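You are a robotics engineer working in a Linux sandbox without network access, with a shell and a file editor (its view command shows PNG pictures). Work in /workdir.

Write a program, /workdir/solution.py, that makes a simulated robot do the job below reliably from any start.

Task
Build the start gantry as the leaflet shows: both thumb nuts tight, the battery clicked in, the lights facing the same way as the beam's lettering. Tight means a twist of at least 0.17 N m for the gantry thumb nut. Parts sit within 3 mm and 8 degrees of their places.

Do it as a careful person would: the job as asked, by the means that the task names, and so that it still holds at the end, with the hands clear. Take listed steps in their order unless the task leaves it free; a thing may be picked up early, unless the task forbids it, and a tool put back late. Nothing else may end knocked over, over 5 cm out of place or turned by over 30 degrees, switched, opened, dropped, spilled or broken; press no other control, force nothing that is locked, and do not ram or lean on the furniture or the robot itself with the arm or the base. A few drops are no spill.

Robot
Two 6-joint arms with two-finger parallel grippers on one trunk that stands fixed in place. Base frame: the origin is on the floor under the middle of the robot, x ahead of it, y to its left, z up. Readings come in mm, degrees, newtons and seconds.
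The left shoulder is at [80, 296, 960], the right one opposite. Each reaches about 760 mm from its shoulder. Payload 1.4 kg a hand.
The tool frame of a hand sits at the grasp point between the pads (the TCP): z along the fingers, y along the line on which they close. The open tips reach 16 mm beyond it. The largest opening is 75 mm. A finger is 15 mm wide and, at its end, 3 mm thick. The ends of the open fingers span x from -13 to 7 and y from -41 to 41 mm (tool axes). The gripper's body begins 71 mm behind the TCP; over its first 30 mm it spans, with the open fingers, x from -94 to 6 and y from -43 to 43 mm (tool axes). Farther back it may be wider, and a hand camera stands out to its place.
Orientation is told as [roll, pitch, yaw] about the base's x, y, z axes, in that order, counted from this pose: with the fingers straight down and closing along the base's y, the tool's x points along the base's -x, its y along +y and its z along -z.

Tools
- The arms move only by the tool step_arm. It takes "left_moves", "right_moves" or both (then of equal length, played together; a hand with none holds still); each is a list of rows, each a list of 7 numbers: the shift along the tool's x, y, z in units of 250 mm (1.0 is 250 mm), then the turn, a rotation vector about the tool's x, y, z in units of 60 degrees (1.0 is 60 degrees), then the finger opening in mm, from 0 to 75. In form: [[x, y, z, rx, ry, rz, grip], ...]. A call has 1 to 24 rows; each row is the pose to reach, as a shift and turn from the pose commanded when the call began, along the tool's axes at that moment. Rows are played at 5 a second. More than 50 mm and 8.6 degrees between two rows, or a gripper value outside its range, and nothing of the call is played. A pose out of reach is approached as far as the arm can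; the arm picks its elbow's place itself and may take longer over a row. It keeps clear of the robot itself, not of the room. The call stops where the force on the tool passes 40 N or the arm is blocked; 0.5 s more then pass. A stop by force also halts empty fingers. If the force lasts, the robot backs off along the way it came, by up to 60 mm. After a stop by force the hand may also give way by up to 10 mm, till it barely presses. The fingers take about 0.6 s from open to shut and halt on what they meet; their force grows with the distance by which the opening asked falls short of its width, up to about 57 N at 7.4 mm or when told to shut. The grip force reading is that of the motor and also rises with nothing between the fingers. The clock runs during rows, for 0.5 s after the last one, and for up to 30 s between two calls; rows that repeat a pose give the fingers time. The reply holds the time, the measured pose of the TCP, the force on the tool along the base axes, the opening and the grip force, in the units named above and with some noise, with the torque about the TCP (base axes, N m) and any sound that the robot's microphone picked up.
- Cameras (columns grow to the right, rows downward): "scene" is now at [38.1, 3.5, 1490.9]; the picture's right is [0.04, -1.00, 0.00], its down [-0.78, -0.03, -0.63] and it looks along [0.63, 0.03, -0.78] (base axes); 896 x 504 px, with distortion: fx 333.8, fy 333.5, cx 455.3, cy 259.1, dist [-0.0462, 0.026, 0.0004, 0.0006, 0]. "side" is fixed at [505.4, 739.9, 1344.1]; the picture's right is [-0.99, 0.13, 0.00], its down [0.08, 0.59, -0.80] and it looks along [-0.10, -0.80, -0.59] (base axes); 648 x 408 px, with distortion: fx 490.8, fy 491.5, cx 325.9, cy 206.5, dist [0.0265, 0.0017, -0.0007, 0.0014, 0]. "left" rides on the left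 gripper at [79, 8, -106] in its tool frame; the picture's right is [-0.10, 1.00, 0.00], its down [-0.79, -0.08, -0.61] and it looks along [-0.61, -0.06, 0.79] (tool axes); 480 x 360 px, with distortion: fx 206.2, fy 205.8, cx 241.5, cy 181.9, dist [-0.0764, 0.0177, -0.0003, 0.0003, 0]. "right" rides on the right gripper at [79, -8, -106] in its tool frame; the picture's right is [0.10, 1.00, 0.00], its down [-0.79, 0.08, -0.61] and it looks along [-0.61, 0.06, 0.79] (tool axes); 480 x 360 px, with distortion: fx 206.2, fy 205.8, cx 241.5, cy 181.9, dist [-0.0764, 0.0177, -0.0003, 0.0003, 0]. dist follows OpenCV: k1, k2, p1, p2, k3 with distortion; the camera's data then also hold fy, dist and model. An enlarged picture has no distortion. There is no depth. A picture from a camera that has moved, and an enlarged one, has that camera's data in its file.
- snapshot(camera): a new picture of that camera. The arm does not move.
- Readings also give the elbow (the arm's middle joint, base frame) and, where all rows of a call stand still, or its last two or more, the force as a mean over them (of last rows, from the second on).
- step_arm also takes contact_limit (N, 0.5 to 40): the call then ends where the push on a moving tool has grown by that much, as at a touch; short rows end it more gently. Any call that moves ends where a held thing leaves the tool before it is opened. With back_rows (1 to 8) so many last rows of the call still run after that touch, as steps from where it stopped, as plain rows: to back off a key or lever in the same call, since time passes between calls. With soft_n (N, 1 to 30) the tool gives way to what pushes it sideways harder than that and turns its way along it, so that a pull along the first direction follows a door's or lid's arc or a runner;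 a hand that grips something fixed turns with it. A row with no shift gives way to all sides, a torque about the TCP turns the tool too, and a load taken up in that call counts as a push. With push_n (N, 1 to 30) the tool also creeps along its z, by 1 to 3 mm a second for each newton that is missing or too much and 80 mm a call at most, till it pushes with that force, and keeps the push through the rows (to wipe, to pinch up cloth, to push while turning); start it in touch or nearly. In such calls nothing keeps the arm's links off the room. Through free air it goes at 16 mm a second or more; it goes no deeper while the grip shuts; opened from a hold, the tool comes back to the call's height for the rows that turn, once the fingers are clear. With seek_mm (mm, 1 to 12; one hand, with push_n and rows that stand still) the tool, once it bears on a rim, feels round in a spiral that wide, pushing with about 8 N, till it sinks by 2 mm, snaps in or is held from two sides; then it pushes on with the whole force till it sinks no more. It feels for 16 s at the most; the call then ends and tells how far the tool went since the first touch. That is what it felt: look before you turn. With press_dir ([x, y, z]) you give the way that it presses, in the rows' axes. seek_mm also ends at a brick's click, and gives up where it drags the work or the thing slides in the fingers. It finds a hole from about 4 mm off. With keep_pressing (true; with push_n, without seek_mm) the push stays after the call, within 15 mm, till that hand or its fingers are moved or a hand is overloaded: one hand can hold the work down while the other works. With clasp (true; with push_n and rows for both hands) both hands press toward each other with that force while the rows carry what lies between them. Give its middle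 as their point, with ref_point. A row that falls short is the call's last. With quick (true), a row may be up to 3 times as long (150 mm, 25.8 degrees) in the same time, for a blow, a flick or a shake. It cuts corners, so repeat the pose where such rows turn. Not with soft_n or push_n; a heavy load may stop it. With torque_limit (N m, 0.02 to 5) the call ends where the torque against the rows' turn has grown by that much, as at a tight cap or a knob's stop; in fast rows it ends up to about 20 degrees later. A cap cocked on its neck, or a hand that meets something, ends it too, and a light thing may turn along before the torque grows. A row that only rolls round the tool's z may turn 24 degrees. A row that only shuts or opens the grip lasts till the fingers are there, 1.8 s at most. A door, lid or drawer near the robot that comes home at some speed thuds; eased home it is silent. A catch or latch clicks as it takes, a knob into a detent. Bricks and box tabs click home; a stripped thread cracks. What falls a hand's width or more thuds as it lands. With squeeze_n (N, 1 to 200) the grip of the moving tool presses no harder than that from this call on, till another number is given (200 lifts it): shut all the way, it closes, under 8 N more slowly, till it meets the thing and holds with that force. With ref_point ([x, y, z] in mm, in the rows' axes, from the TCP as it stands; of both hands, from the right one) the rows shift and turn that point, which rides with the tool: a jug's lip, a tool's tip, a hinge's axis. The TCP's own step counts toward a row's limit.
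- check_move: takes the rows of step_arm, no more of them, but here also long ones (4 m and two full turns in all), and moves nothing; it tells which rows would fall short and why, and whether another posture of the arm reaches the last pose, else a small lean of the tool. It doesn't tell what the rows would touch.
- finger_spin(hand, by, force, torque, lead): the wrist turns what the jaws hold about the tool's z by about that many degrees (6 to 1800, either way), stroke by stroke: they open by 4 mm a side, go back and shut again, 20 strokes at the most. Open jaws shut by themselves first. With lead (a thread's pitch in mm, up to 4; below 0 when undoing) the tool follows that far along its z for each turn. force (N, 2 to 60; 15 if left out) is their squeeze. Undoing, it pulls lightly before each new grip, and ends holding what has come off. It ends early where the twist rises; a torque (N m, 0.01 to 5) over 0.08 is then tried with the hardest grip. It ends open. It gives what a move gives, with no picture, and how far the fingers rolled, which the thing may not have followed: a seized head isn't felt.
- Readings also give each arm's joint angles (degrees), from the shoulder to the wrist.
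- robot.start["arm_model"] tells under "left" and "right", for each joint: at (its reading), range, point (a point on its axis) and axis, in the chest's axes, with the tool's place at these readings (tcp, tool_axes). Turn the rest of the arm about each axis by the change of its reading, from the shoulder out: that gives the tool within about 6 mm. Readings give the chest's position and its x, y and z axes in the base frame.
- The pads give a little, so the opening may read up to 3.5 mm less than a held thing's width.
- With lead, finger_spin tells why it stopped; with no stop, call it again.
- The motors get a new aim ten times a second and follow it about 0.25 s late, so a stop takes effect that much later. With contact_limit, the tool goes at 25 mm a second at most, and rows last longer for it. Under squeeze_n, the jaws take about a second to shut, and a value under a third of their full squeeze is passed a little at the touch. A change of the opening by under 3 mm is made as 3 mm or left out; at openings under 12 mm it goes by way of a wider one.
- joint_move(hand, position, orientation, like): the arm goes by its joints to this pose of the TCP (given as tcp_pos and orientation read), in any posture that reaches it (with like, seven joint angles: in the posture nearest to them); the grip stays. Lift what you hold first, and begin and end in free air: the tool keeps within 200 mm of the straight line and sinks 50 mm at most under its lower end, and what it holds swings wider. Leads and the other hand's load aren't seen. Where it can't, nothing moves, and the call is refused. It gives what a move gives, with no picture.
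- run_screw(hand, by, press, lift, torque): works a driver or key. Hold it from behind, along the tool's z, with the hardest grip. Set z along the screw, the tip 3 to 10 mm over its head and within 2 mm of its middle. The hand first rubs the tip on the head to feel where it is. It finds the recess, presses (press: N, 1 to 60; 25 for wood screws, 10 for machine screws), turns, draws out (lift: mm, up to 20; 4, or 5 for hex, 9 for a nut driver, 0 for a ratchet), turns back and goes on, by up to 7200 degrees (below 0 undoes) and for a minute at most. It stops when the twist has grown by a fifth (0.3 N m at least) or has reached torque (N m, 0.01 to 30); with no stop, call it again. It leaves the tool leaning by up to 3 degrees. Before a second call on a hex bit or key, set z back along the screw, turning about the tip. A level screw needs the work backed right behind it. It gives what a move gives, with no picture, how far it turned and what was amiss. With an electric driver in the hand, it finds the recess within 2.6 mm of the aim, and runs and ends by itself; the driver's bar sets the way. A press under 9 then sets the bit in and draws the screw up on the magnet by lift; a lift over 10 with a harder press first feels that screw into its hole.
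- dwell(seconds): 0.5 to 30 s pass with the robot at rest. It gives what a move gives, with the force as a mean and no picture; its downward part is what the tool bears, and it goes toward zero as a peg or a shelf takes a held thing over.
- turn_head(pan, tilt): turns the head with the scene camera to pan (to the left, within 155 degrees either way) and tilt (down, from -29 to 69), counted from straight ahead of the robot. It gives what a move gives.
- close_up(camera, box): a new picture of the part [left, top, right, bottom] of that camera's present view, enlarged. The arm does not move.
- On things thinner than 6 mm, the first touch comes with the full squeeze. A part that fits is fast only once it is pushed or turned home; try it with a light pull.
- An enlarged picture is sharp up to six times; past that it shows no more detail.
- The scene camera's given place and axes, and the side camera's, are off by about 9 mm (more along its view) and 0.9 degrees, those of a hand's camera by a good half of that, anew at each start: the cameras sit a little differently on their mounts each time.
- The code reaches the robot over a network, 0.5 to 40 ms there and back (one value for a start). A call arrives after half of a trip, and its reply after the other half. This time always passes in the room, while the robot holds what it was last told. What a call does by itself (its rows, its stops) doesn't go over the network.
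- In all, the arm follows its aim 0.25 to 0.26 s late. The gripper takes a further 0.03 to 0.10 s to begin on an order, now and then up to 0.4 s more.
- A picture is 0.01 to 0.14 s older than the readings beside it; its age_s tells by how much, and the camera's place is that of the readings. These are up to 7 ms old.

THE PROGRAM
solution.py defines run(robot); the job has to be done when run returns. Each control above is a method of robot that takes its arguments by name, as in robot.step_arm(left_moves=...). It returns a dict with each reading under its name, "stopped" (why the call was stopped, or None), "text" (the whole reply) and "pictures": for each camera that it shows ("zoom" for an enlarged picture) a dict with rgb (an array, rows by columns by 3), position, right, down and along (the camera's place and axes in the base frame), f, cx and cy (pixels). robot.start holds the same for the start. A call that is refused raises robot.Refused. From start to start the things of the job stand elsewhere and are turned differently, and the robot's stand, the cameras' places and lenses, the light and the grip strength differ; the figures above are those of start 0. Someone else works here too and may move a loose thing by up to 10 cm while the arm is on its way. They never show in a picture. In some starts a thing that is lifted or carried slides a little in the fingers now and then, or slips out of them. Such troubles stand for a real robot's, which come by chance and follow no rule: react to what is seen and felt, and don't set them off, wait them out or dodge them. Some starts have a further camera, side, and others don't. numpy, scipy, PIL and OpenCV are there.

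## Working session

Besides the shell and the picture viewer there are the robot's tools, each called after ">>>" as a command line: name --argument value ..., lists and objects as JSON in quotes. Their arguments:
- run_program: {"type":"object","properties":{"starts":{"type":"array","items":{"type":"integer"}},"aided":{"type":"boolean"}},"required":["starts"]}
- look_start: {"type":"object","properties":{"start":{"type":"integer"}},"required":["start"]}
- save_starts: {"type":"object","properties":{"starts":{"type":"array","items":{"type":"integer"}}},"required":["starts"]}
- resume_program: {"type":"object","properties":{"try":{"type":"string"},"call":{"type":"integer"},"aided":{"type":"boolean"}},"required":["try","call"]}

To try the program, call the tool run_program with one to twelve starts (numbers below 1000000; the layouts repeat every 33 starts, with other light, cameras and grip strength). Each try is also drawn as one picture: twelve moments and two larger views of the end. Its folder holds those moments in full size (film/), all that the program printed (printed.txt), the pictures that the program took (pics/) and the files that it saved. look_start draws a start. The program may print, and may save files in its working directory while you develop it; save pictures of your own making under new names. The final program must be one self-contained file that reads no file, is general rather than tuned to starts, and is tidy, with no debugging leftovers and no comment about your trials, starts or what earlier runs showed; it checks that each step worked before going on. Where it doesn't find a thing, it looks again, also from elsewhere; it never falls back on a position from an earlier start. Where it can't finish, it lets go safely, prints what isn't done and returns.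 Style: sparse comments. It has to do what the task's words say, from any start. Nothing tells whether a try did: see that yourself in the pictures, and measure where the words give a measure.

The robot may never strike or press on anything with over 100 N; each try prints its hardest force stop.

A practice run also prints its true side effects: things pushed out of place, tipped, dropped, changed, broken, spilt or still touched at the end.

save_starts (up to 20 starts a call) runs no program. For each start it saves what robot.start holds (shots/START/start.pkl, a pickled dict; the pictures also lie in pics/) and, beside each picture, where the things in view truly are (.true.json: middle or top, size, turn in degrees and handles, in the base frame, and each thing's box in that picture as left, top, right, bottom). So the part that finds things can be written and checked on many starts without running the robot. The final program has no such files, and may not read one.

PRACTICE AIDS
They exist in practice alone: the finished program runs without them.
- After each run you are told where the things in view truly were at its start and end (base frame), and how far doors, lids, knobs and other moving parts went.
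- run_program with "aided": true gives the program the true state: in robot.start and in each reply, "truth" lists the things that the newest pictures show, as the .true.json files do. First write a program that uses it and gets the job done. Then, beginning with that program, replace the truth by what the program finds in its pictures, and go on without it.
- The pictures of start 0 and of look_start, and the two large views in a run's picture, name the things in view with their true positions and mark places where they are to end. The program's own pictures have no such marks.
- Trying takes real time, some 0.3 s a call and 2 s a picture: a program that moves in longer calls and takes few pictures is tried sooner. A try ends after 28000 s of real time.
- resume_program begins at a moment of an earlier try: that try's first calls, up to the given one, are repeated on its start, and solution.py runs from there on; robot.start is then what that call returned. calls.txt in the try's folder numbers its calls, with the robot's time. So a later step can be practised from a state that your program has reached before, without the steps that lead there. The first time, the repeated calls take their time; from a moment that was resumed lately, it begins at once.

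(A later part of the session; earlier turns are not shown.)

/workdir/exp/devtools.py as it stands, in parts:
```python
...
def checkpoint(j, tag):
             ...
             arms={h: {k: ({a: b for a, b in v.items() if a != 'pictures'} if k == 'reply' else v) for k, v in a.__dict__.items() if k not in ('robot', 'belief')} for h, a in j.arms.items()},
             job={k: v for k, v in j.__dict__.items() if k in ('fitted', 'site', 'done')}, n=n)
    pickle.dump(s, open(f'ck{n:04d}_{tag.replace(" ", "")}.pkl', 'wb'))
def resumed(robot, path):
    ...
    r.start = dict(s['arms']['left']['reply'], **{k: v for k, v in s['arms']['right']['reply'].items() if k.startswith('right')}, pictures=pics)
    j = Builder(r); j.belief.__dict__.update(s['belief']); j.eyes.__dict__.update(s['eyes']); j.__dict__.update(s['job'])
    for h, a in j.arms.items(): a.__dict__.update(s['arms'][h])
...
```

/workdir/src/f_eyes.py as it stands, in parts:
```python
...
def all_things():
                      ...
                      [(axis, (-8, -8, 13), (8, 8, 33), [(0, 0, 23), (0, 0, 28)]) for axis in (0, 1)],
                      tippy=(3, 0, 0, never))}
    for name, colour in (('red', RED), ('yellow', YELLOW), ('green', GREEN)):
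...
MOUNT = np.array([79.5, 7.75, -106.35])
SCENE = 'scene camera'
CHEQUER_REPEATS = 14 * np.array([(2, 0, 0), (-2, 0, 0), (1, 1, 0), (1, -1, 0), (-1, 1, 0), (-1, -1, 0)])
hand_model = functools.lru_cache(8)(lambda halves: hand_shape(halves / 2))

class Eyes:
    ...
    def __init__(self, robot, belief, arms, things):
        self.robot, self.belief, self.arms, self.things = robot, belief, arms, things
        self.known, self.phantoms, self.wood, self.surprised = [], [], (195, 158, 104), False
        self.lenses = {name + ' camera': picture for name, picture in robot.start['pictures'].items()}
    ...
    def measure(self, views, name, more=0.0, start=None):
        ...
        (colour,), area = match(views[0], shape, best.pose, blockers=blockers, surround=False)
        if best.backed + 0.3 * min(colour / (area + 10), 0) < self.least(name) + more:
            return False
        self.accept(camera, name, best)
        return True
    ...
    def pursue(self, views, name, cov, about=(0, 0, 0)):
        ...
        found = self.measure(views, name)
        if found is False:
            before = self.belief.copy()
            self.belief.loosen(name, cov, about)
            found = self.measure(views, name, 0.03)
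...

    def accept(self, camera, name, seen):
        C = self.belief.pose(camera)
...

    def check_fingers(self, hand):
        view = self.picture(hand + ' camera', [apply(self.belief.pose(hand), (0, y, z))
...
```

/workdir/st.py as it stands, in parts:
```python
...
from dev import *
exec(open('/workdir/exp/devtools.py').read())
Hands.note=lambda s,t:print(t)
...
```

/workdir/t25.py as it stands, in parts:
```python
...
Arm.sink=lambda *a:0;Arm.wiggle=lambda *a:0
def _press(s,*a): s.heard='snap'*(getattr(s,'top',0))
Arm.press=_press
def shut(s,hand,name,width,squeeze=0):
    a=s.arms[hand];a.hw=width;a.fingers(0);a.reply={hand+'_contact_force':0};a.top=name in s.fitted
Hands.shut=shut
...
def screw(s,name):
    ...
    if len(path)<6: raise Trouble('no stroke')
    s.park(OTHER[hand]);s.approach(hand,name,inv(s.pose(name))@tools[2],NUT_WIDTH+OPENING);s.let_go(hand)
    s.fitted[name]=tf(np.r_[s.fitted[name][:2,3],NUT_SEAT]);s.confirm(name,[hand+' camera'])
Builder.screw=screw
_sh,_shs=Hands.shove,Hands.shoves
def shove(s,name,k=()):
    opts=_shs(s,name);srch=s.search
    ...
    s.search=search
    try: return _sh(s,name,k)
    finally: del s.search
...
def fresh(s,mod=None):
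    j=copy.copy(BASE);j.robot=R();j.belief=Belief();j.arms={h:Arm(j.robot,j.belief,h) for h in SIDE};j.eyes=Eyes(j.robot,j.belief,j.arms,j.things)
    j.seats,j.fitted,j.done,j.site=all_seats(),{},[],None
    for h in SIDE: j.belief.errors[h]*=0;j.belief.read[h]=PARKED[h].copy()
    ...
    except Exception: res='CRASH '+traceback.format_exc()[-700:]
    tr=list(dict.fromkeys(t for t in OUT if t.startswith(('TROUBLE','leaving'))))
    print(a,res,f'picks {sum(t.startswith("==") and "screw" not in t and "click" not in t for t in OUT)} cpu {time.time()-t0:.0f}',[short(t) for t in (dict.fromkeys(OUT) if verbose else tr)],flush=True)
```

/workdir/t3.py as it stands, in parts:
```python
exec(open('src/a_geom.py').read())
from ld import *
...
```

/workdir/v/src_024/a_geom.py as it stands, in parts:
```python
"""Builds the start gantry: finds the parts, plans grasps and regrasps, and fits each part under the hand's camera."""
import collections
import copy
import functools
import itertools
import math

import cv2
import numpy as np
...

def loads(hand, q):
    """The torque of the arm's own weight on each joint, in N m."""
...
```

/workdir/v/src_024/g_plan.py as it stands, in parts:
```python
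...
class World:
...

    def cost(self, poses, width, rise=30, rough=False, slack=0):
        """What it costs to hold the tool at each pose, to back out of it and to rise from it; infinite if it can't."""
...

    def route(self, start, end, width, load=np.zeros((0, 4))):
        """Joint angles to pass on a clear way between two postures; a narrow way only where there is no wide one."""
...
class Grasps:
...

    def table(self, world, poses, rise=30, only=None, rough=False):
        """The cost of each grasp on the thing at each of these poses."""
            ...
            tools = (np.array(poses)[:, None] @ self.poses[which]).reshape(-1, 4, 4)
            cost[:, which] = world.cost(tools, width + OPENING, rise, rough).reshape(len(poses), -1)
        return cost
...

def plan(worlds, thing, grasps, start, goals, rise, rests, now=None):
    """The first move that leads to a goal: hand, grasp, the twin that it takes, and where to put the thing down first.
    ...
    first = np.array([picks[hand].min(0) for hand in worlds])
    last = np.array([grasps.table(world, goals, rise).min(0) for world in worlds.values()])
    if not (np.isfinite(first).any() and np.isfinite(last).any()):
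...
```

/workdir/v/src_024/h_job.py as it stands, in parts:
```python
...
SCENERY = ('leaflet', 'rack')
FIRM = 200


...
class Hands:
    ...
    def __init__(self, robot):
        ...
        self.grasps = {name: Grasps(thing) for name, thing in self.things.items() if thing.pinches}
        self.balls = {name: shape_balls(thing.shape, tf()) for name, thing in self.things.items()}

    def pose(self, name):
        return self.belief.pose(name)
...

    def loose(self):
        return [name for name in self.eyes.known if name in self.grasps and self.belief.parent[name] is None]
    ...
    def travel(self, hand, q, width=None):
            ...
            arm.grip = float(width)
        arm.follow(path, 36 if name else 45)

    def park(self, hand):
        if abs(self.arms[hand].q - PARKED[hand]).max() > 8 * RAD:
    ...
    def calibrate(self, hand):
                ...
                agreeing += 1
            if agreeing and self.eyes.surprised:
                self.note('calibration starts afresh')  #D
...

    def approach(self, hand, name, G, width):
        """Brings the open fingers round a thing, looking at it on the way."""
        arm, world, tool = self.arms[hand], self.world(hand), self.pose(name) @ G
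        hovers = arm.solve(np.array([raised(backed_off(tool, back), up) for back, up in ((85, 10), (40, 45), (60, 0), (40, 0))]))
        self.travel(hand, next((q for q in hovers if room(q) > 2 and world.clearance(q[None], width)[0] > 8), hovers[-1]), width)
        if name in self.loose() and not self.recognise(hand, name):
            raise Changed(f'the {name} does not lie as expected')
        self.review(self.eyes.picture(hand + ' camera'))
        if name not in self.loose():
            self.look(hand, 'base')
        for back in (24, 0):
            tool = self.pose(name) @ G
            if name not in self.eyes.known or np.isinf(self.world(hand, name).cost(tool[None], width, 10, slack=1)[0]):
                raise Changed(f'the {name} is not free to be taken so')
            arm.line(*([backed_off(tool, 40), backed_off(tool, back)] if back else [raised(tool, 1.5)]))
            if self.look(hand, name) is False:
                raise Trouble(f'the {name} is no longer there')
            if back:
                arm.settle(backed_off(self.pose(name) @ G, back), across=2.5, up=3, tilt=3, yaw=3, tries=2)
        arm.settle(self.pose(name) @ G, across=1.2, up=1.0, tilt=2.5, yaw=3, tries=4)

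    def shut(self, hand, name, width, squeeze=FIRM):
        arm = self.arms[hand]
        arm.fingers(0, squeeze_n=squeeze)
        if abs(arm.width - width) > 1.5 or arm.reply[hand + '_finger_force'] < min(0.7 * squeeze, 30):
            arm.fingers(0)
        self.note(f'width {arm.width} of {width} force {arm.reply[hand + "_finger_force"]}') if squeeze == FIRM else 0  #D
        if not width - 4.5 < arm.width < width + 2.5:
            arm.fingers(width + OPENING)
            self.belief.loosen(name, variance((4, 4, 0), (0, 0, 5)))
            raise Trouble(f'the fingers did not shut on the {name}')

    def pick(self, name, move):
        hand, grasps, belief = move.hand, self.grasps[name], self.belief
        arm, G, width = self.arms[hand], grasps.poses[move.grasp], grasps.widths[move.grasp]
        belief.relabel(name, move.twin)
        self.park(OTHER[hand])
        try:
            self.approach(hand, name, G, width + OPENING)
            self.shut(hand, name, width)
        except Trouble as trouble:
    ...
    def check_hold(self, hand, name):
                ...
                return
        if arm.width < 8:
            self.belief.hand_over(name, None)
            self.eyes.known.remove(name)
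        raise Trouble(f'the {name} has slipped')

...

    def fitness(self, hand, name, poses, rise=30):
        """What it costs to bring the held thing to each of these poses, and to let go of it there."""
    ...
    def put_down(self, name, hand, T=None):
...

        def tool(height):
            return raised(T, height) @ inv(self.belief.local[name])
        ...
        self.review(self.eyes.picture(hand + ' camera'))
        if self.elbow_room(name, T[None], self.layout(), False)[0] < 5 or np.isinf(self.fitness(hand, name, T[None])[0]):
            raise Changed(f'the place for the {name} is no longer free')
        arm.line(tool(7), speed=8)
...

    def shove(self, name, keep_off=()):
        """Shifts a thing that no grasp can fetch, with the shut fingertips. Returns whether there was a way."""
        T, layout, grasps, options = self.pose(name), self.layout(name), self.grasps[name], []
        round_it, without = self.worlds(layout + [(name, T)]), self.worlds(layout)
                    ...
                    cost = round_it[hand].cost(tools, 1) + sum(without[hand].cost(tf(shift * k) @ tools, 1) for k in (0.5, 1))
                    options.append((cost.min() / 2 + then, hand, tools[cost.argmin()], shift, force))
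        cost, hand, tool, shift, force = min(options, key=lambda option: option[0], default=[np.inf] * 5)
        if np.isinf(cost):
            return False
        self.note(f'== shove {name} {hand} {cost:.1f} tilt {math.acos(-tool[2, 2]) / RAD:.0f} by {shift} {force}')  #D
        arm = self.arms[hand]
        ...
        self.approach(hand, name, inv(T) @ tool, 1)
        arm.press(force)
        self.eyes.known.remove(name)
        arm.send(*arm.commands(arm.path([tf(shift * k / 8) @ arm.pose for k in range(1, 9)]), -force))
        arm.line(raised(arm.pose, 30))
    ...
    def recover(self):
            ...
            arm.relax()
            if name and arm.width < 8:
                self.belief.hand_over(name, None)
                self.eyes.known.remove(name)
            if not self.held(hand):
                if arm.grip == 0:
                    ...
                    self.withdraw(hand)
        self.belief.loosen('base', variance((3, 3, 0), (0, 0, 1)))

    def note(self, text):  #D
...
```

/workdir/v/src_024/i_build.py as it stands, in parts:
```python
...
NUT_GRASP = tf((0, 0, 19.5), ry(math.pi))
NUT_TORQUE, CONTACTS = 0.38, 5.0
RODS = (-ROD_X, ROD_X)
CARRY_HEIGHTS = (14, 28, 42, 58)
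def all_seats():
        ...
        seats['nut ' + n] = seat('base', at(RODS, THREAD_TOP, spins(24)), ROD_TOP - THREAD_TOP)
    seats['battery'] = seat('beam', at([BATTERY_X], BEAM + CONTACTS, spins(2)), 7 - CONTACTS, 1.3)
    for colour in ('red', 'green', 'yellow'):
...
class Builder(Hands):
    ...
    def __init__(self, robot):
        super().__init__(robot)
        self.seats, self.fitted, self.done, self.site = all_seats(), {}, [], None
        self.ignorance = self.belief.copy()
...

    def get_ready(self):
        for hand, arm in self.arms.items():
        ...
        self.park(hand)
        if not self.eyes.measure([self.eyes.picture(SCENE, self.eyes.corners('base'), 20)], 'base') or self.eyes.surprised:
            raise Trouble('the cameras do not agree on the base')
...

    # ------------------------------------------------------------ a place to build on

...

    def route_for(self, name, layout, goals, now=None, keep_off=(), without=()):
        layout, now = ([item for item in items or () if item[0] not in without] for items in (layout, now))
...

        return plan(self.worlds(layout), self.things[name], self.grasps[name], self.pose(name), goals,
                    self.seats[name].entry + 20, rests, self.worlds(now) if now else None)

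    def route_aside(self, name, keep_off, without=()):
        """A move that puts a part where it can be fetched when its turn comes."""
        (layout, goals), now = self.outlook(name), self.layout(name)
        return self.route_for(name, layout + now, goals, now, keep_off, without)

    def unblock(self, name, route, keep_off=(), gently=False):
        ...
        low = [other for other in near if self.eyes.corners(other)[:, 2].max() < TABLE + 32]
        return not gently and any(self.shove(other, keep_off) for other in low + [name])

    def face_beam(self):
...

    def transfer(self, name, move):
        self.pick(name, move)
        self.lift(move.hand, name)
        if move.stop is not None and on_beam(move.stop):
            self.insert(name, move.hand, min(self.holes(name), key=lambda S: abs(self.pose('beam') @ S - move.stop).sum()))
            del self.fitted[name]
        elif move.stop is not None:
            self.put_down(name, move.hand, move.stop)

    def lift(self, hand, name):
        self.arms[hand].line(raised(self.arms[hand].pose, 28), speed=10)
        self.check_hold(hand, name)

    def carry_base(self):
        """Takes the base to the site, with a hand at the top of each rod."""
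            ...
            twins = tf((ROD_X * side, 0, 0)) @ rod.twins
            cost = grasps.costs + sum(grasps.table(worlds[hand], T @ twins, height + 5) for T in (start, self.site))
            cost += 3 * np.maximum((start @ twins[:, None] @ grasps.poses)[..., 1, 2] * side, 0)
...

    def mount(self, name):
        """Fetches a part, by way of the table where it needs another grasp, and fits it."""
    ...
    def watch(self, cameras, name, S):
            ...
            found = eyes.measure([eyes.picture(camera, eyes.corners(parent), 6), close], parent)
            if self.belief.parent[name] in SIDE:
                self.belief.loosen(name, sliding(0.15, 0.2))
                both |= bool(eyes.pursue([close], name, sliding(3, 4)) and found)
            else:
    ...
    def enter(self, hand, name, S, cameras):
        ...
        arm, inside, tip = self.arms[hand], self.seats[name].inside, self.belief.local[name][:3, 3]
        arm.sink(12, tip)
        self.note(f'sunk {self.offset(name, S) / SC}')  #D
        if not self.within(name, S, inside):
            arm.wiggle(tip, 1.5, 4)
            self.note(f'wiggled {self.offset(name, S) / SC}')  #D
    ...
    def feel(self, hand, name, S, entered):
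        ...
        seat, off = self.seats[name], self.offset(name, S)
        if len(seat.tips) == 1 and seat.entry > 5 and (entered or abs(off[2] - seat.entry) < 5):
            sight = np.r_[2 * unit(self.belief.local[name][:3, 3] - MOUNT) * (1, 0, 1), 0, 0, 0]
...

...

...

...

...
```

```bash
cd /workdir && cat ed.py && cp -r src v/src_025 && python3 - <<'E'
from ed import sub,between
# ---- eyes
f='src/f_eyes.py'
sub(f,"self.known, self.phantoms, self.wood, self.surprised = [], [], (195, 158, 104), False","self.known, self.phantoms, self.wood, self.surprise = [], [], (195, 158, 104), 0.0")
sub(f,"""        if best.backed + 0.3 * min(colour / (area + 10), 0) < self.least(name) + more:
            return False
""","""        least = max(self.least(name) + more, 0.68 * (self.weigh(camera, name, best)[1] > SURPRISING))
        if best.backed + 0.3 * min(colour / (area + 10), 0) < least:
            return False
""")
between(f,"    def accept(self, camera, name, seen):","    def check_fingers",'''    def weigh(self, camera, name, seen):
        """The noise of a sighting, and by how many variances it is off the belief."""
        noise = np.linalg.inv(seen.information + np.linalg.inv(variance(1e3, 1e3))) + variance(0.1, 0.06)
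        if name != 'table':
            shape = self.shape(name)
            sight = apply(seen.pose, shape.centre) - self.belief.pose(camera)[:3, 3]
            noise[:3, :3] += np.outer(sight, sight) * (3.5 * shape.rough ** 2 / shape.reach) ** 2
        off = gap(seen.pose, self.belief.pose(name))
        return noise, off @ np.linalg.solve(self.belief.doubt(camera, name) + noise, off)

    def accept(self, camera, name, seen):
        C = self.belief.pose(camera)
        noise, self.surprise = self.weigh(camera, name, seen)
        if self.surprise > SURPRISING:
            noise = noise + self.belief.excuse(camera, name, gap(seen.pose, self.belief.pose(name)))
        self.belief.observe(camera, name, inv(C) @ seen.pose, np.linalg.inv(axes(C).T @ noise @ axes(C)))

''')
sub(f,"SCENE = 'scene camera'\n","SCENE = 'scene camera'\nSURPRISING = 25\n")
sub(f,"tippy=(3, 0, 0, never))}","tippy=(never, 0, 0, never))}")
# ---- geometry
f='src/a_geom.py'
sub(f,"def loads(hand, q):",'''def wrist_lever(hand, q):
    """The longest lever by which an upright push on the tool bears on a joint of the wrist."""
    frames = links(hand, q)
    return np.max([abs(np.cross(T[..., :3, axis], (frames[6] - T)[..., :3, 3])[..., 2])
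                   for T, (_, axis) in zip(frames[3:], CHAIN[3:])], axis=0)


def loads(hand, q):''')
# ---- planner
f='src/g_plan.py'
between(f,"    def cost(self, poses, width, rise=30","    def route(self",'''    def cost(self, poses, width, rise=30, firm=False, rough=False, slack=0):
        """What it costs to hold the tool at each pose, to back out of it and to rise from it; infinite if it can't.

        In a firm pose the wrist can bear a hard push down. A rough answer goes by the joints alone."""
        poses = self.back @ poses
        cost, left = np.zeros(len(poses)), np.nonzero(poses[:, 2, 2] < 0.3)[0]
        moves = [(0, 0), (40, 0), (0, rise), (20, 0), (0, rise / 3), (0, rise * 2 / 3)]
        joints, spare, angles = np.full(len(poses), 99.0), np.full(len(poses), 12.0), []
        for back, up in moves[:1 if rough else 6 if rise > 50 else 4]:
            angles.append(np.zeros((len(poses), 6)))
            angles[-1][left] = ik(self.hand, backed_off(raised(poses[left], up), back))
            joints[left] = np.minimum(joints[left], room(angles[-1][left]) - 5 * rough + min(slack, 3))
            left = left[joints[left] > 2.5]
        if firm:
            cost[left] = wrist_lever(self.hand, angles[0][left]) / (60 + 6 * slack)
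            left = left[cost[left] < 1]
        for q in angles if not rough else ():
            if len(left):
                spare[left] = np.minimum(spare[left], self.clearance(q[left], width, enough=12) + slack)
                left = left[spare[left] > 0.8]
        total = np.full(len(poses), np.inf)
        total[left] = cost[left] + 5 / (joints[left] - 1) + 3 / spare[left] + 0.5 * (1 + poses[left, 2, 2])
        return total

''')
sub(f,"def table(self, world, poses, rise=30, only=None, rough=False):","def table(self, world, poses, only=None, **needs):")
sub(f,"world.cost(tools, width + OPENING, rise, rough).reshape","world.cost(tools, width + OPENING, **needs).reshape")
sub(f,"def plan(worlds, thing, grasps, start, goals, rise, rests, now=None):","def plan(worlds, thing, grasps, start, goals, needs, rests, now=None):")
sub(f,"grasps.table(world, goals, rise).min(0)","grasps.table(world, goals, **needs).min(0)")
# ---- hands
f='src/h_job.py'
sub(f,"""        self.balls = {name: shape_balls(thing.shape, tf()) for name, thing in self.things.items()}
""","""        self.balls = {name: shape_balls(thing.shape, tf()) for name, thing in self.things.items()}
        self.pad_give, self.shoved = 2.2, collections.Counter()
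""")
sub(f,"""    def loose(self):""","""    def holder(self, name):
        return next((hand for hand in SIDE if self.held(hand) == name), None)

    def lose(self, name):
        self.belief.hand_over(name, None)
        self.eyes.known.remove(name)

    def loose(self):""")
sub(f,"""        arm.follow(path, 36 if name else 45)
""","""        arm.follow(path, 36 if name else 45)
        arm.regain()
""")
sub(f,"if agreeing and self.eyes.surprised:","if agreeing and self.eyes.surprise > 3 * SURPRISING:")
sub(f,"""        if found is False:
            self.eyes.known.remove(name)
            if not self.eyes.find""","""        if found is False:
            self.lose(name)
            if not self.eyes.find""")
between(f,"    def approach(self, hand, name, G, width):","    def pick(self",'''    def approach(self, hand, name, G, width):
        """Brings the fingers round a thing, looking at it on the way; open ones open wider where there is room."""
        arm, world, tool = self.arms[hand], self.world(hand), self.pose(name) @ G
        way_in = arm.solve(np.array([backed_off(tool, back) for back in (0, 20, 40)]))
        if width > OPENING and world.clearance(way_in, width + 10).min() > 4:
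            width += 10
        hovers = arm.solve(np.array([raised(backed_off(tool, back), up) for back, up in HOVERS]))
        hover = next((q for q in hovers if room(q) > 2 and world.clearance(q[None], width)[0] > 8), way_in[-1])
        self.travel(hand, hover, width)
        if name in self.loose() and not self.recognise(hand, name):
            raise Changed(f'the {name} does not lie as expected')
        self.review(self.eyes.picture(hand + ' camera'))
        if name not in self.loose():
            self.look(hand, 'base')
        for back in (24, 0):
            tool = self.pose(name) @ G
            if np.isinf(self.world(hand, name).cost(tool[None], width, 10, slack=1)[0]):
                raise Changed(f'the {name} is not free to be taken so')
            arm.line(*([backed_off(tool, 40), backed_off(tool, back)] if back else [raised(tool, 1.5)]))
            if self.look(hand, name) is False:
                self.belief.loosen(name, variance((4, 4, 0), (0, 0, 5)))
                if name != 'base' and name not in self.loose():
                    self.lose(name)
                raise Trouble(f'the {name} is no longer there')
            if back:
                arm.settle(backed_off(self.pose(name) @ G, back), across=2.5, up=3, tilt=3, yaw=3, tries=2)
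        arm.settle(self.pose(name) @ G, across=1.2, up=1.0, tilt=2.5, yaw=3, tries=4)

    def shut(self, hand, name, width, squeeze=FIRM):
        """Shuts the fingers on a thing; too narrow a grip has caught only an edge, unless the pads are softer."""
        arm = self.arms[hand]
        arm.fingers(0, squeeze_n=squeeze)
        if abs(arm.width - width) > 1.5 or arm.reply[hand + '_finger_force'] < min(0.7 * squeeze, 30):
            arm.fingers(0)
        self.note(f'width {arm.width} of {width} force {arm.reply[hand + "_finger_force"]}') if squeeze == FIRM else 0  #D
        if not -2.5 < width - arm.width < self.pad_give:
            self.pad_give = min(self.pad_give + 0.5 * (0 < width - arm.width < 4), 4)
            arm.fingers(width + OPENING)
            self.belief.loosen(name, variance((4, 4, 0), (0, 0, 5)))
            raise Trouble(f'the fingers did not shut on the {name}')

''')
sub(f,"""        if arm.width < 8:
            self.belief.hand_over(name, None)
            self.eyes.known.remove(name)
        raise""","""        raise""")
between(f,"    def fitness(self","        def tool(height):",'''    def fitness(self, hand, name, poses, slack=2.5, **needs):
        """What it costs to bring the held thing to each of these poses, and to let go of it there."""
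        world = World(self.eyes, hand, self.layout(), PARKED[OTHER[hand]])
        return world.cost(poses @ inv(self.belief.local[name]), self.arms[hand].width + OPENING, slack=slack, **needs)

    def resting_place(self, name, hand, planned):
        """The planned pose for the held thing or else the best free one, and how much room the hand lacks there."""
        twins = self.things[name].twins
        free = [np.concatenate(column) for column in zip(*self.rests(name, self.layout()))]
        options = [(planned[None], [0])] if planned is not None else []
        for slack, (poses, extra) in itertools.product((2.5, 6, 12), options + [free] * bool(free)):
            poses = (poses[:, None] @ twins).reshape(-1, 4, 4)
            costs = self.fitness(hand, name, raised(poses, 1), slack) + np.repeat(extra, len(twins))
            if np.isfinite(costs.min()):
                return poses[costs.argmin()], slack
        raise Trouble(f'no place was found to put the {name} down')

    def put_down(self, name, hand, planned=None):
        arm, thing = self.arms[hand], self.things[name]
        T, slack = self.resting_place(name, hand, planned)

''')
sub(f,"""        if self.elbow_room(name, T[None], self.layout(), False)[0] < 5 or np.isinf(self.fitness(hand, name, T[None])[0]):
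""","""        if (self.elbow_room(name, T[None], self.layout(), False)[0] < 5
                or np.isinf(self.fitness(hand, name, raised(T, 2)[None], slack + 1)[0])):
""")
sub(f,'''    def shove(self, name, keep_off=()):
        """Shifts a thing that no grasp can fetch, with the shut fingertips. Returns whether there was a way."""
''','''    def shove(self, name, keep_off, helps=lambda end: True):
        """Shifts a thing with the shut fingertips, to a pose that helps. Returns whether there was a way."""
        if self.shoved[name] >= 4:
            return False
''')
sub(f,"""                    options.append((cost.min() / 2 + then, hand, tools[cost.argmin()], shift, force))
        cost, hand, tool, shift, force = min(options, key=lambda option: option[0], default=[np.inf] * 5)
        if np.isinf(cost):
            return False
""","""                    options.append((cost.min() / 2 + then, hand, tools[cost.argmin()], shift, force, end))
        for cost, hand, tool, shift, force, end in sorted(options, key=lambda option: option[0])[:10]:
            if np.isfinite(cost) and helps(end):
                break
        else:
            return False
        self.shoved[name] += 1
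""")
sub(f,"""        arm.press(force)
        self.eyes.known.remove(name)
""","""        arm.press(force)
        self.lose(name)
""")
sub(f,"""            if name and arm.width < 8:
                self.belief.hand_over(name, None)
                self.eyes.known.remove(name)
""","""            if name and arm.width < 8:
                self.lose(name)
""")
sub(f,"""        self.belief.loosen('base', variance((3, 3, 0), (0, 0, 1)))
""","""        if 'base' in self.eyes.known:
            self.belief.loosen('base', variance((3, 3, 0), (0, 0, 1)))
            self.survey()
""")
sub(f,"FIRM = 200\n","HOVERS = ((85, 10), (40, 45), (60, 0))\nFIRM = 200\n")
E
```

```text
def sub(f,a,b):
    f='/workdir/src/'+f if '/' not in f else f
    s=open(f).read(); assert s.count(a)==1,(f,s.count(a),a); open(f,'w').write(s.replace(a,b))
def between(f,a,b,new):
    """replaces from the start of a up to the start of b"""
    f='/workdir/src/'+f if '/' not in f else f
    s=open(f).read(); assert s.count(a)==1,(f,s.count(a),a); i=s.index(a); j=s.index(b,i+1) if b else len(s); open(f,'w').write(s[:i]+new+s[j:])
```

```bash
cd /workdir && python3 - <<'E'
from ed import sub,between
f='src/i_build.py'
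sub(f,"NUT_TORQUE, CONTACTS = 0.38, 5.0\n","NUT_TORQUE = 0.38\n")
sub(f,"seats['battery'] = seat('beam', at([BATTERY_X], BEAM + CONTACTS, spins(2)), 7 - CONTACTS, 1.3)","seats['battery'] = seat('beam', at([BATTERY_X], BEAM, spins(2)), 7, 6.3)")
between(f,"        self.seats, self.fitted, self.done, self.site","    def get_ready",'''        self.seats, self.placed, self.done, self.site = all_seats(), {}, set(), None
        self.ignorance, self.attempts = self.belief.copy(), collections.Counter()

    def persist(self, step, *args):
        """Repeats a step after mishaps and changes, till it works or they have been too many."""
        patience, shaken = 12.0, False
        while True:
            try:
                if shaken:
                    self.recover()
                return step(*args)
            except Exception as trouble:
                self.note(f'TROUBLE {trouble}' + ('' if isinstance(trouble, Trouble) else traceback.format_exc()))  #D
                patience, shaken = patience - (0.7 if isinstance(trouble, Changed) else 2), True
                if patience < 0:
                    raise Trouble(trouble) from trouble

''')
between(f,"        if not self.eyes.measure([self.eyes.picture(SCENE, self.eyes.corners('base'), 20)]","    # ------------------------------------------------------------ a place",'''        view = self.eyes.picture(SCENE, self.eyes.corners('base'), 20)
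        if not self.eyes.measure([view], 'base') or self.eyes.surprise > 4 * SURPRISING:
            raise Trouble('the cameras do not agree on the base')

    def free_seats(self, name):
        taken = [S[:3, 3] for other, S in self.placed.items() if other != name and other[:-1] == name[:-1]]
        return np.array([S for S in self.seats[name].poses if all(np.linalg.norm(S[:3, 3] - p) > 50 for p in taken)])

    def needs(self, name):
        """What a part's seat asks of the hand that brings it."""
        return dict(rise=self.seats[name].entry + 20, firm=name == 'battery')

''')
sub(f,"def route_for(self, name, layout, goals, now=None, keep_off=(), without=()):","def route_for(self, name, layout, goals, now=None, keep_off=(), without=(), start=None):")
sub(f,"""self.grasps[name], self.pose(name), goals,
                    self.seats[name].entry + 20, rests, self.worlds(now) if now else None)""","""self.grasps[name], self.pose(name) if start is None else start,
                    goals, self.needs(name), rests, self.worlds(now) if now else None)""")
sub(f,"def route_aside(self, name, keep_off, without=()):","def route_aside(self, name, keep_off, without=(), start=None):")
sub(f,"return self.route_for(name, layout + now, goals, now, keep_off, without)","return self.route_for(name, layout + now, goals, now, keep_off, without, start)")
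sub(f,"""        return not gently and any(self.shove(other, keep_off) for other in low + [name])
""","""        return not gently and (any(self.shove(other, keep_off) for other in low)
                               or self.shove(name, keep_off, lambda end: route(start=end)))
""")
between(f,"    def transfer(self, name, move):","    def carry_base",'''    def transfer(self, name, move):
        """Picks a part up, and takes it to the move's stop if there is one."""
        arm, height = self.arms[move.hand], 28 + (self.seats[name].entry if self.belief.parent[name] else 0)
        self.pick(name, move)
        self.placed.pop(name, None)
        arm.line(raised(arm.pose, height), speed=10)
        self.check_hold(move.hand, name)
        if move.stop is not None and on_beam(move.stop):
            hole = min(self.holes(name), key=lambda S: abs(self.pose('beam') @ S - move.stop).sum())
            self.insert(name, move.hand, hole)
        elif move.stop is not None:
            self.put_down(name, move.hand, move.stop)

''')
sub(f,"grasps.table(worlds[hand], T @ twins, height + 5)","grasps.table(worlds[hand], T @ twins, rise=height + 5)")
between(f,"    def mount(self, name):","            self.survey()\n            if name not in",'''    def at_home(self, name):
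        """Whether a part is believed to be in its own seat, the right way round."""
        return (name in self.placed and self.belief.parent[name] == self.seats[name].parent
                and any(np.allclose(S[:2], self.placed[name][:2]) for S in self.seats[name].poses))

    def mount(self, name):
        """Fetches a part, by way of the table or a spare hole where it needs another grasp, and fits it."""
        seat = self.seats[name]
        for _ in range(8):
            hand = self.holder(name)
            if hand:
                seats = self.free_seats(name)
                costs = self.fitness(hand, name, self.pose(seat.parent) @ seats, **self.needs(name))
                self.attempts[name] += 1
                if np.isfinite(costs.min()) and self.attempts[name] % 3:
                    return self.insert(name, hand, seats[costs.argmin()])
                self.grasps[name].shun(inv(self.belief.local[name]), 0.3)
                self.put_down(name, hand)
''')
sub(f,"""            if self.belief.parent[name] in SIDE:
                self.belief.loosen(name, sliding(0.15, 0.2))
""","""            if self.holder(name):
                if self.arms[self.holder(name)].width < 8:
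                    raise Trouble(f'the {name} has slipped')
                self.belief.loosen(name, sliding(0.15, 0.2))
""")
sub(f,"""        arm.sink(12, tip)
        self.note(f'sunk""","""        arm.sink(12, tip)
        if self.offset(name, S)[2] > self.seats[name].entry + 1:
            arm.sink(12, tip)
        self.note(f'sunk""")
sub(f,"if len(seat.tips) == 1 and seat.entry > 5 and (entered","if len(seat.tips) == 1 and name != 'battery' and (entered")
sub(f,"if self.within(name, S, 1.2):","if self.within(name, S, 1.8):")
between(f,"    def insert(self, name, hand, S):","    # ------------------------------------------------------------ making parts fast",'''    def clicked(self, hand):
        return any(sound in self.arms[hand].heard for sound in ('snap', 'click'))

    def click_in(self, hand, name, S, cameras):
        """Presses a part that stands in its socket harder and harder. Returns whether it clicked home."""
        arm, tip = self.arms[hand], self.belief.local[name][:3, 3]
        with contextlib.suppress(Stopped):
            for force in range(9, 37, 3):
                arm.press(force, tip)
                self.note(f'pressed {force} {self.offset(name, S) / SC} {arm.reply[hand + "_contact_force"]}')  #D
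                if self.clicked(hand):
                    break
        arm.relax()
        self.jostle()
        return self.clicked(hand) or (self.watch(cameras, name, S) and self.within(name, S, 1.5))

    def lead_in(self, hand, name, S, cameras):
        """Tries till a part is home, a little more aside each time; draws it out again if it will not go."""
        arm, finish = self.arms[hand], self.click_in if name == 'battery' else self.run_home
        try:
            for attempt in range(5):
                self.line_up(hand, name, S, cameras, rz(2.4 * attempt) @ EX * 0.3 * attempt * (attempt > 1))
                if self.enter(hand, name, S, cameras) and finish(hand, name, S, cameras):
                    return
                arm.relax()
                arm.regain()
            raise Trouble(f'the {name} did not go in')
        except Trouble:
            arm.line(raised(arm.pose, max(self.seats[name].entry + 12 - self.offset(name, S)[2], 5)), speed=8)
            raise

    def insert(self, name, hand, S):
        arm, seat = self.arms[hand], self.seats[name]
        self.park(OTHER[hand])
        self.travel(hand, arm.path([self.tool(name, S, seat.entry + 20)])[0])
        self.check_hold(hand, name)
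        self.look(hand, seat.parent)
        cameras = self.post_witness(hand, name, S)
        self.placed[name], arm.heard = S, ''
        self.lead_in(hand, name, S, cameras)
        arm.relax()
        self.jostle()
        self.release(hand, name, seat.parent)
        if name == 'battery' and self.clicked(hand):
            self.belief.put(name, seat.parent, S, seat.play)
        elif not self.sits(name, cameras):
            raise Trouble(f'the {name} does not sit in its place')

    def onlookers(self, name, cameras):
        """Cameras that may show a part: these, the head's, and then the hands' from one place after another."""
        yield cameras
        yield [SCENE]
        for hand in sorted(SIDE, key=lambda hand: -SIDE[hand] * self.pose(name)[1, 3]):
            self.park(OTHER[hand])
            for q in self.viewpoints(hand, self.eyes.corners(name).mean(0), 220, 25, (0.3, 0.9))[:9:4]:
                self.travel(hand, q)
                yield [hand + ' camera']

    def sits(self, name, cameras=()):
        """Looks whether a part sits where it was last placed."""
        seat, S, sightings = self.seats[name], self.placed[name], 0
        self.belief.put(name, seat.parent, S, variance((1, 1, 2), (2, 2, 3)))
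        self.eyes.known += [name] * (name not in self.eyes.known)
        for cameras in self.onlookers(name, cameras):
            if self.watch(cameras, name, S):
                self.note(f'seated {cameras} {self.offset(name, S) / SC}')  #D
                if self.within(name, S, 2.5) and np.linalg.norm(self.offset(name, S)[3:5]) < 6 * RAD:
                    self.belief.put(name, seat.parent, S, seat.play)
                    return True
                sightings += 1
                if sightings == 3:
                    break
        if sightings:
            del self.placed[name]
        else:
            self.lose(name)
        return False

''')
sub(f,"S = tf(np.r_[self.fitted[name][:2, 3], NUT_SEAT])","S = tf(np.r_[self.placed[name][:2, 3], NUT_SEAT])")
sub(f,"self.fitted[name] = raised(S, self.offset(name, S)[2])","self.placed[name] = raised(S, self.offset(name, S)[2])")
sub(f,"""        self.let_go(hand)
        self.fitted[name] = S
        self.confirm(name, cameras)
""","""        arm.fingers(NUT_WIDTH + OPENING)
        self.jostle()
        self.withdraw(hand)
        self.placed[name] = S
        if not self.sits(name, cameras):
            raise Trouble(f'the {name} is fast, but not down on the beam')
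""")
between(f,"    def clicked(self):",None,'''    # ------------------------------------------------------------ the whole job

    def step(self, name):
        """Does what is left to do with a part."""
        self.done.discard(name)
        self.free_hands(name)
        if name in self.placed and (name not in self.eyes.known or self.belief.parent[name] == self.seats[name].parent):
            self.sits(name)
        if not self.at_home(name):
            self.mount(name)
        if name.startswith('nut'):
            self.screw(name)
        self.done.add(name)

    def stand_down(self):
        self.free_hands()
        for hand in SIDE:
            self.park(hand)

    def build(self):
        self.persist(self.get_ready)
        self.persist(self.make_room)
        for name in self.seats:
            self.persist(self.step, name)
        self.persist(self.stand_down)
        for name in filter(self.holes, self.seats):
            self.persist(self.step, name)


def run(robot):
    builder = Builder(robot)
    for phase in (builder.build, lambda: builder.persist(builder.stand_down)):
        try:
            phase()
        except Trouble as trouble:
            print(f'Could not go on: {trouble}.')
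    left = [name for name in builder.seats if name not in builder.done]
    print(f'Not done: {", ".join(left)}.' if left else 'The gantry is built.')
''')
sub('src/a_geom.py',"import collections\n","import collections\nimport contextlib\n")
sub('src/a_geom.py',"import math\n","import math\nimport traceback  #D\n")
sub('exp/devtools.py',"('fitted', 'site', 'done')","('placed', 'site', 'done', 'attempts', 'pad_give', 'shoved')")
sub('exp/devtools.py',"j.__dict__.update(s['job'])","j.__dict__.update(s['job']); j.done = set(j.done); j.placed = s['job'].get('fitted', j.placed)")
open('exp/e11.py','w').write('''
_run, _Builder = run, Builder
class TimeUp(BaseException): pass
_add = Log.add
def _capped(s, n, k, r):
    _add(s, n, k, r)
    if s.t > 2700: raise TimeUp
Log.add = _capped
def run(robot):
    r = Log(robot); t0 = time.process_time()
    try: _run(r)
    except TimeUp: print('TIME CAP')
    except Exception: print(traceback.format_exc()[-600:])
    r.save(); print('t', round(r.t), 'cpu', round(time.process_time() - t0))
''')
s=open('t25.py').read()
s=s.replace("def _press(s,*a): s.heard='snap'*(getattr(s,'top',0))","Arm.regain=lambda s:None\ndef _press(s,*a): s.heard='snap'")
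s=s.replace(";a.top=name in s.fitted","")
s=s.replace("s.let_go(hand)\n    s.fitted[name]=tf(np.r_[s.fitted[name][:2,3],NUT_SEAT]);s.confirm(name,[hand+' camera'])","s.withdraw(hand)\n    s.placed[name]=tf(np.r_[s.placed[name][:2,3],NUT_SEAT]);s.sits(name,[hand+' camera'])")
s=s.replace("def shove(s,name,k=()):","def shove(s,name,*k):").replace("_sh(s,name,k)","_sh(s,name,*k)")
s=s.replace("j.seats,j.fitted,j.done,j.site=all_seats(),{},[],None","j.seats,j.placed,j.done,j.site=all_seats(),{},set(),None;j.attempts=collections.Counter();j.shoved=collections.Counter();j.grasps={n:copy.copy(g) for n,g in BASE.grasps.items()}")
s=s.replace("if t.startswith(('TROUBLE','leaving'))","if t.startswith(('TROUBLE','leaving','== shove'))")
open('t25.py','w').write(s)
E
grep -n "fitted\|confirm\|let_go\|surprised\|\.lift(" src/*.py; python3 t25.py -v 1 6 12
```

```text
1 ok picks 17 cpu 24 ['site [380 30.] 90 8 from [572 71]', 'nut 2 blocks beam: R 7 to [ 420 -440 739]', 'staging beam b1 later None L 6 to [460 220 740.]', 'tower 1: L 1 t30', 'tower 2: L 1 t45', 'beam: L 2 t15', 'nut 1: L 2 t30', 'screw L 242', 'nut 2: R 2 t15', 'screw R 242', 'battery: L 9 t1 stop [539 311 748 ]', 'battery: L 6 t45 stop [420 280 740.]', 'battery: L 1 t15', 'red: L 6 t15 stop [501 300 740 ]', 'red: L 1 t15', 'green: L 1 t15', 'yellow: R 5 t15 stop [ 421 -439 740 ]', 'yellow: R 1 t30', 'flag: R 7 t30 stop [380 102 870]', 'flag: L 1 t30']
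6 ok picks 16 cpu 10 ['site [340 70.] 95 11 from [513 -59]', 'staging tower 1 b1 later None L 4 to [480 240 740.]', 'staging beam b1 later None L 6 to [360 320 740.]', 'staging flag b0 later 13 R 13 to [ 305 -284 749 ]', 'tower 1: L 1 t30', 'tower 2: L 1 t45', 'beam: L 1 t0', 'nut 1: L 2 t15', 'screw L 242', 'nut 2: L 2 t30', 'screw R 242', 'battery: L 9 t1 stop [499 348 748 ]', 'battery: L 5 t45 stop [400 380 740.]', 'battery: L 1 t15', 'red: R 1 t15', 'green: R 1 t30', 'yellow: R 1 t30', 'flag: L 8 t30 stop [333 141 870 ]', 'flag: L 1 t30']
12 ok picks 16 cpu 17 ['site [390 20.] 90 7 from [482 33]', 'staging beam b1 later None L 6 to [440 320 740.]', 'leaving yellow None', 'shove yellow R 4 t10 by [-45 -1 -0] 0', 'tower 1: L 2 t29', 'tower 2: L 1 t45', 'beam: L 2 t15', 'nut 1: L 2 t15', 'screw L 234', 'nut 2: R 2 t15', 'screw R 242', 'battery: L 6 t45 stop [520 180 740.]', 'battery: L 2 t30', 'red: R 1 t30', 'green: R 1 t30', 'yellow: R 9 t15 stop [521 -80 752 ]', 'yellow: L 6 t45 stop [518 180 740 ]', 'yellow: L 1 t30', 'flag: R 7 t30 stop [390 92 870]', 'flag: L 1 t30']
```

```bash
cd /workdir && cat > t38.py <<'E'
from t25 import *
s,n=int(sys.argv[1]),sys.argv[2]
j=fresh(s);j.site=j.choose_site();j.face_beam()
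for k in j.eyes.known: print(k,apply(j.pose(k),j.things[k].shape.centre)[:2].round(),round(heading(j.pose(k))/RAD),end='; ')
print();T=j.pose(n);print(T[:3].round(1));g=j.grasps[n]
for lab,lay in (('now',j.layout(n)),('empty',[]),('outlook',j.outlook(n)[0])):
    for h,w in j.worlds(lay).items():
        c=g.table(w,T@j.things[n].twins).min(0);ok=np.nonzero(np.isfinite(c))[0]
        print(lab,h,len(ok),sorted({(round(math.degrees(math.acos(-(T@g.poses[k])[2,2]))),int(abs(g.poses[k][:3,1]).argmax())) for k in ok}))
E
python3 t38.py 12 'yellow light'
```

```text
leaflet [702.  -3.] -89; base [482.  34.] 96; beam [367. -26.] 91; rack [ 456. -276.] 90; battery [575. 117.] 40; flag [ 341. -278.] 163; red light [ 425. -271.] 6; yellow light [ 445. -448.] 2; green light [ 506. -229.] 87; tower 1 [477. 248.] 74; tower 2 [444. 228.] 23; nut 1 [298. 353.] 3; nut 2 [295. 165.] 1; 
[[   1.     0.     0.   445.2]
 [   0.    -1.    -0.  -449. ]
 [   0.     0.    -1.   779.9]]
now left 0 []
now right 31 [(0, 0), (0, 1), (15, 0), (15, 1), (30, 0), (30, 1), (45, 1)]
empty left 0 []
empty right 38 [(0, 0), (0, 1), (15, 0), (15, 1), (30, 0), (30, 1), (45, 0), (45, 1)]
outlook left 0 []
outlook right 32 [(0, 0), (0, 1), (15, 0), (15, 1), (30, 0), (30, 1), (45, 0), (45, 1)]
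```

```bash
cd /workdir && python3 - <<'E'
from ed import sub,between
f='src/g_plan.py'
between(f,"    for _ in range(80):\n        onward, then","REGRASP = 2.0",'''    for _ in range(120):
        onward = last
        for _ in range(3):
            then = (costs + (onward + grasps.costs)[:, None]).min((0, 2)) + extra
            onward = np.minimum(last, (costs + then[:, None]).min(1))
        total = costs + first[:, None] + (then + barred)[:, None]
        if total.min() >= best.cost:
            break
        chain = [total.min((0, 2)).argmin()]
        for _ in range(3):
            h, g = np.unravel_index((costs[:, chain[-1]] + onward + grasps.costs).argmin(), last.shape)
            chain += [(costs[h, :, g] + then).argmin()] * int(onward[h, g] < last[h, g])
        if checked.issuperset(chain):
            return move(total[:, chain[0]], stops[chain[0]])
        for k in set(chain) - checked:
            costs[:, k] = [grasps.table(world, stops[k] @ thing.twins).min(0) for world in worlds.values()]
        checked.update(chain)
    return best if np.isfinite(best.cost) else None


''')
E
python3 t25.py -v 12; ./all25.sh
```

```text
12 ok picks 16 cpu 16 ['site [390 20.] 90 7 from [482 33]', 'staging beam b1 later None L 6 to [440 320 740.]', 'staging yellow b0 later 13 R 14 to [ 360 -201 780 ]', 'tower 1: L 2 t29', 'tower 2: L 1 t45', 'beam: L 2 t15', 'nut 1: L 2 t15', 'screw L 234', 'nut 2: R 2 t15', 'screw R 242', 'battery: L 6 t45 stop [520 180 740.]', 'battery: L 2 t30', 'red: R 1 t30', 'green: R 1 t30', 'yellow: R 10 t45 stop [520 0 750.]', 'yellow: L 6 t45 stop [460 258 740 ]', 'yellow: L 1 t30', 'flag: R 7 t30 stop [390 92 870]', 'flag: L 1 t30']
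1(17,25s) 2(15,12s) 4(15,10s) 5(14,24s) 6(16,11s) 7(13,14s) 8(14,10s) 9(16,14s) 11(17,13s) 12(16,19s) 13(16,13s) 14(16,15s) 16(13,7s) 17(11,5s) 18(15,12s) 19(16,14s) 20(12,9s) 22(14,8s) 23(16,12s) 25(13,13s) 26(13,7s) 27(14,15s) 28(12,5s) 29(13,9s) 30(13,10s) 31(15,10s) 32(14,25s) 
0 ok picks 16 cpu 9 ['leaving battery None', 'shove battery L 5 t45 by [-42 73 0 ] 4']
3 ok picks 16 cpu 7 ['leaving nut 2 None', 'shove nut 2 L 6 t45 by [-73 -42 0 ] 4']
10 FAIL noway flag picks 11 cpu 15 ['leaving flag None', 'T noway flag']
15 FAIL noway flag picks 16 cpu 14 ['leaving flag None', 'T noway flag']
21 FAIL noway tower 1 picks 0 cpu 8 ['leaving tower 1 None', 'T noway tower 1']
24 FAIL noway tower 1 picks 3 cpu 12 ['leaving beam None', 'leaving nut 1 None', 'leaving tower 1 None', 'shove beam L 4 t30 by [-73 42 0 ] 4', 'T noway tower 1']
```

```bash
cd /workdir && cat >> t38.py <<'E'
lay,goals=j.outlook(n);print('site',j.site[:2,3],heading(j.site)/RAD,'goal',goals[0][:3,3],heading(goals[0])/RAD)
def desc(G): return (round(math.degrees(math.acos(np.clip(-G[2,2],-1,1)))),round(math.degrees(math.atan2(G[1,2],G[0,2]))) if G[2,2]>-.999 else 0,round(math.degrees(math.atan2(-G[1,0],-G[0,0]))))
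for h,w in j.worlds(lay).items():
    c=g.table(w,T@j.things[n].twins).min(0);print('pick',h,sorted({desc(T@g.poses[k]) for k in np.nonzero(np.isfinite(c))[0]}))
    c=g.table(w,goals,**j.needs(n)).min(0);print('goal',h,sorted({desc(goals[0]@g.poses[k]) for k in np.nonzero(np.isfinite(c))[0]}))
E
python3 t38.py 10 flag | tail -5;python3 t38.py 15 flag | tail -5; python3 t38.py 21 'tower 1' | head -4;  python3 t38.py 24 'tower 1' | head -4
```

```text
site [440.   0.] 90.0 goal [440.   72.  870.8] 90.0
pick left []
goal left [(15, -90, -90), (15, -90, 90), (30, -90, -90), (45, -90, -90), (45, -90, 90), (60, -90, -90), (60, -90, 90), (60, 0, 0), (75, -90, -90), (75, 0, 0)]
pick right [(15, 176, -5), (30, 84, -95)]
goal right [(30, 90, 90), (60, 0, 0), (75, 0, 0), (90, 0, 180)]
site [390. -20.] 90.0 goal [390.   52.  870.8] 90.0
pick left []
goal left [(0, 0, -90), (15, -90, -90), (30, -90, -90), (45, -90, -90), (45, -90, 90), (60, -90, -90), (60, 0, 0), (75, -90, -90), (75, 0, 0)]
pick right []
goal right [(15, 90, 90), (30, 90, 90), (60, 0, 0), (75, 0, 0)]
base [612.  -7.] 99; beam [417.  63.] -96; tower 1 [669. 260.] -79; tower 2 [543. 310.] -78; red light [ 465. -176.] 156; yellow light [ 584. -327.] 104; green light [491. -46.] 45; flag [ 416. -240.] -179; nut 1 [506.  98.] 103; nut 2 [389. 245.] 142; battery [470. 298.] -127; leaflet [705.  23.] -89; rack [ 457. -275.] 90; 
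[[  0.2   1.    0.  669. ]
 [ -1.    0.2   0.  260. ]
 [  0.    0.    1.  740. ]]
leaflet [747. -70.] -90; base [543. -35.] 90; beam [614.  33.] -91; rack [ 510. -325.] 90; battery [432. 180.] 169; flag [421.  -7.] -110; red light [ 429. -202.] -112; yellow light [ 475. -471.] 143; green light [ 379. -236.] 61; tower 1 [657. 209.] 63; tower 2 [524. 304.] 12; nut 1 [761. 186.] -4; nut 2 [446. 115.] 2; 
[[  0.5  -0.9  -0.  657.3]
 [  0.9   0.5  -0.  209.1]
 [  0.   -0.    1.  740. ]]
```

```bash
cd /workdir && python3 t38.py 15 flag | head -10; python3 t38.py 21 'tower 1' | sed -n 5,10p;  python3 t38.py 24 'tower 1' | sed -n 5,10p; python3 t25.py -v 21 24
```

```text
base [503. -50.] 83; beam [ 381. -189.] -102; tower 1 [525. 207.] -128; tower 2 [650. 198.] -111; red light [ 595. -146.] 161; yellow light [ 413. -518.] -30; green light [ 328. -396.] -14; flag [ 596. -342.] -103; nut 1 [403.  17.] -30; nut 2 [376.  96.] 156; battery [326. 293.] -69; leaflet [730. -80.] -90; rack [ 484. -275.] 90; 
[[  -0.2    1.     0.   599.2]
 [  -1.    -0.2    0.  -328.2]
 [   0.     0.     1.   740. ]]
now left 0 []
now right 0 []
empty left 0 []
empty right 0 []
outlook left 0 []
outlook right 0 []
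now left 0 []
now right 0 []
empty left 39 [(45, 1), (60, 1), (75, 1), (120, 1), (135, 1), (150, 1)]
empty right 0 []
outlook left 0 []
outlook right 0 []
now left 0 []
now right 0 []
empty left 43 [(31, 1), (46, 1), (61, 1), (76, 1), (119, 1), (134, 1), (149, 1)]
empty right 0 []
outlook left 0 []
outlook right 0 []
21 FAIL no way was found to bring the tower 1 to its place picks 0 cpu 7 ['site [340 10.] 85 8 from [612 -7.]', 'leaving tower 1 None', 'TROUBLE no way was found to bring the tower 1 to its place']
24 FAIL no way was found to bring the tower 1 to its place picks 3 cpu 11 ['site [380 -10.] 95 8 from [543 -34]', 'staging flag b1 later None R 18 to [474 84 749 ]', 'tower 2 blocks tower 1: L 4 to [500 300 740.]', 'leaving beam None', 'leaving nut 1 None', 'leaving tower 1 None', 'shove beam L 4 t30 by [-73 42 0 ] 4', 'TROUBLE no way was found to bring the tower 1 to its place']
```

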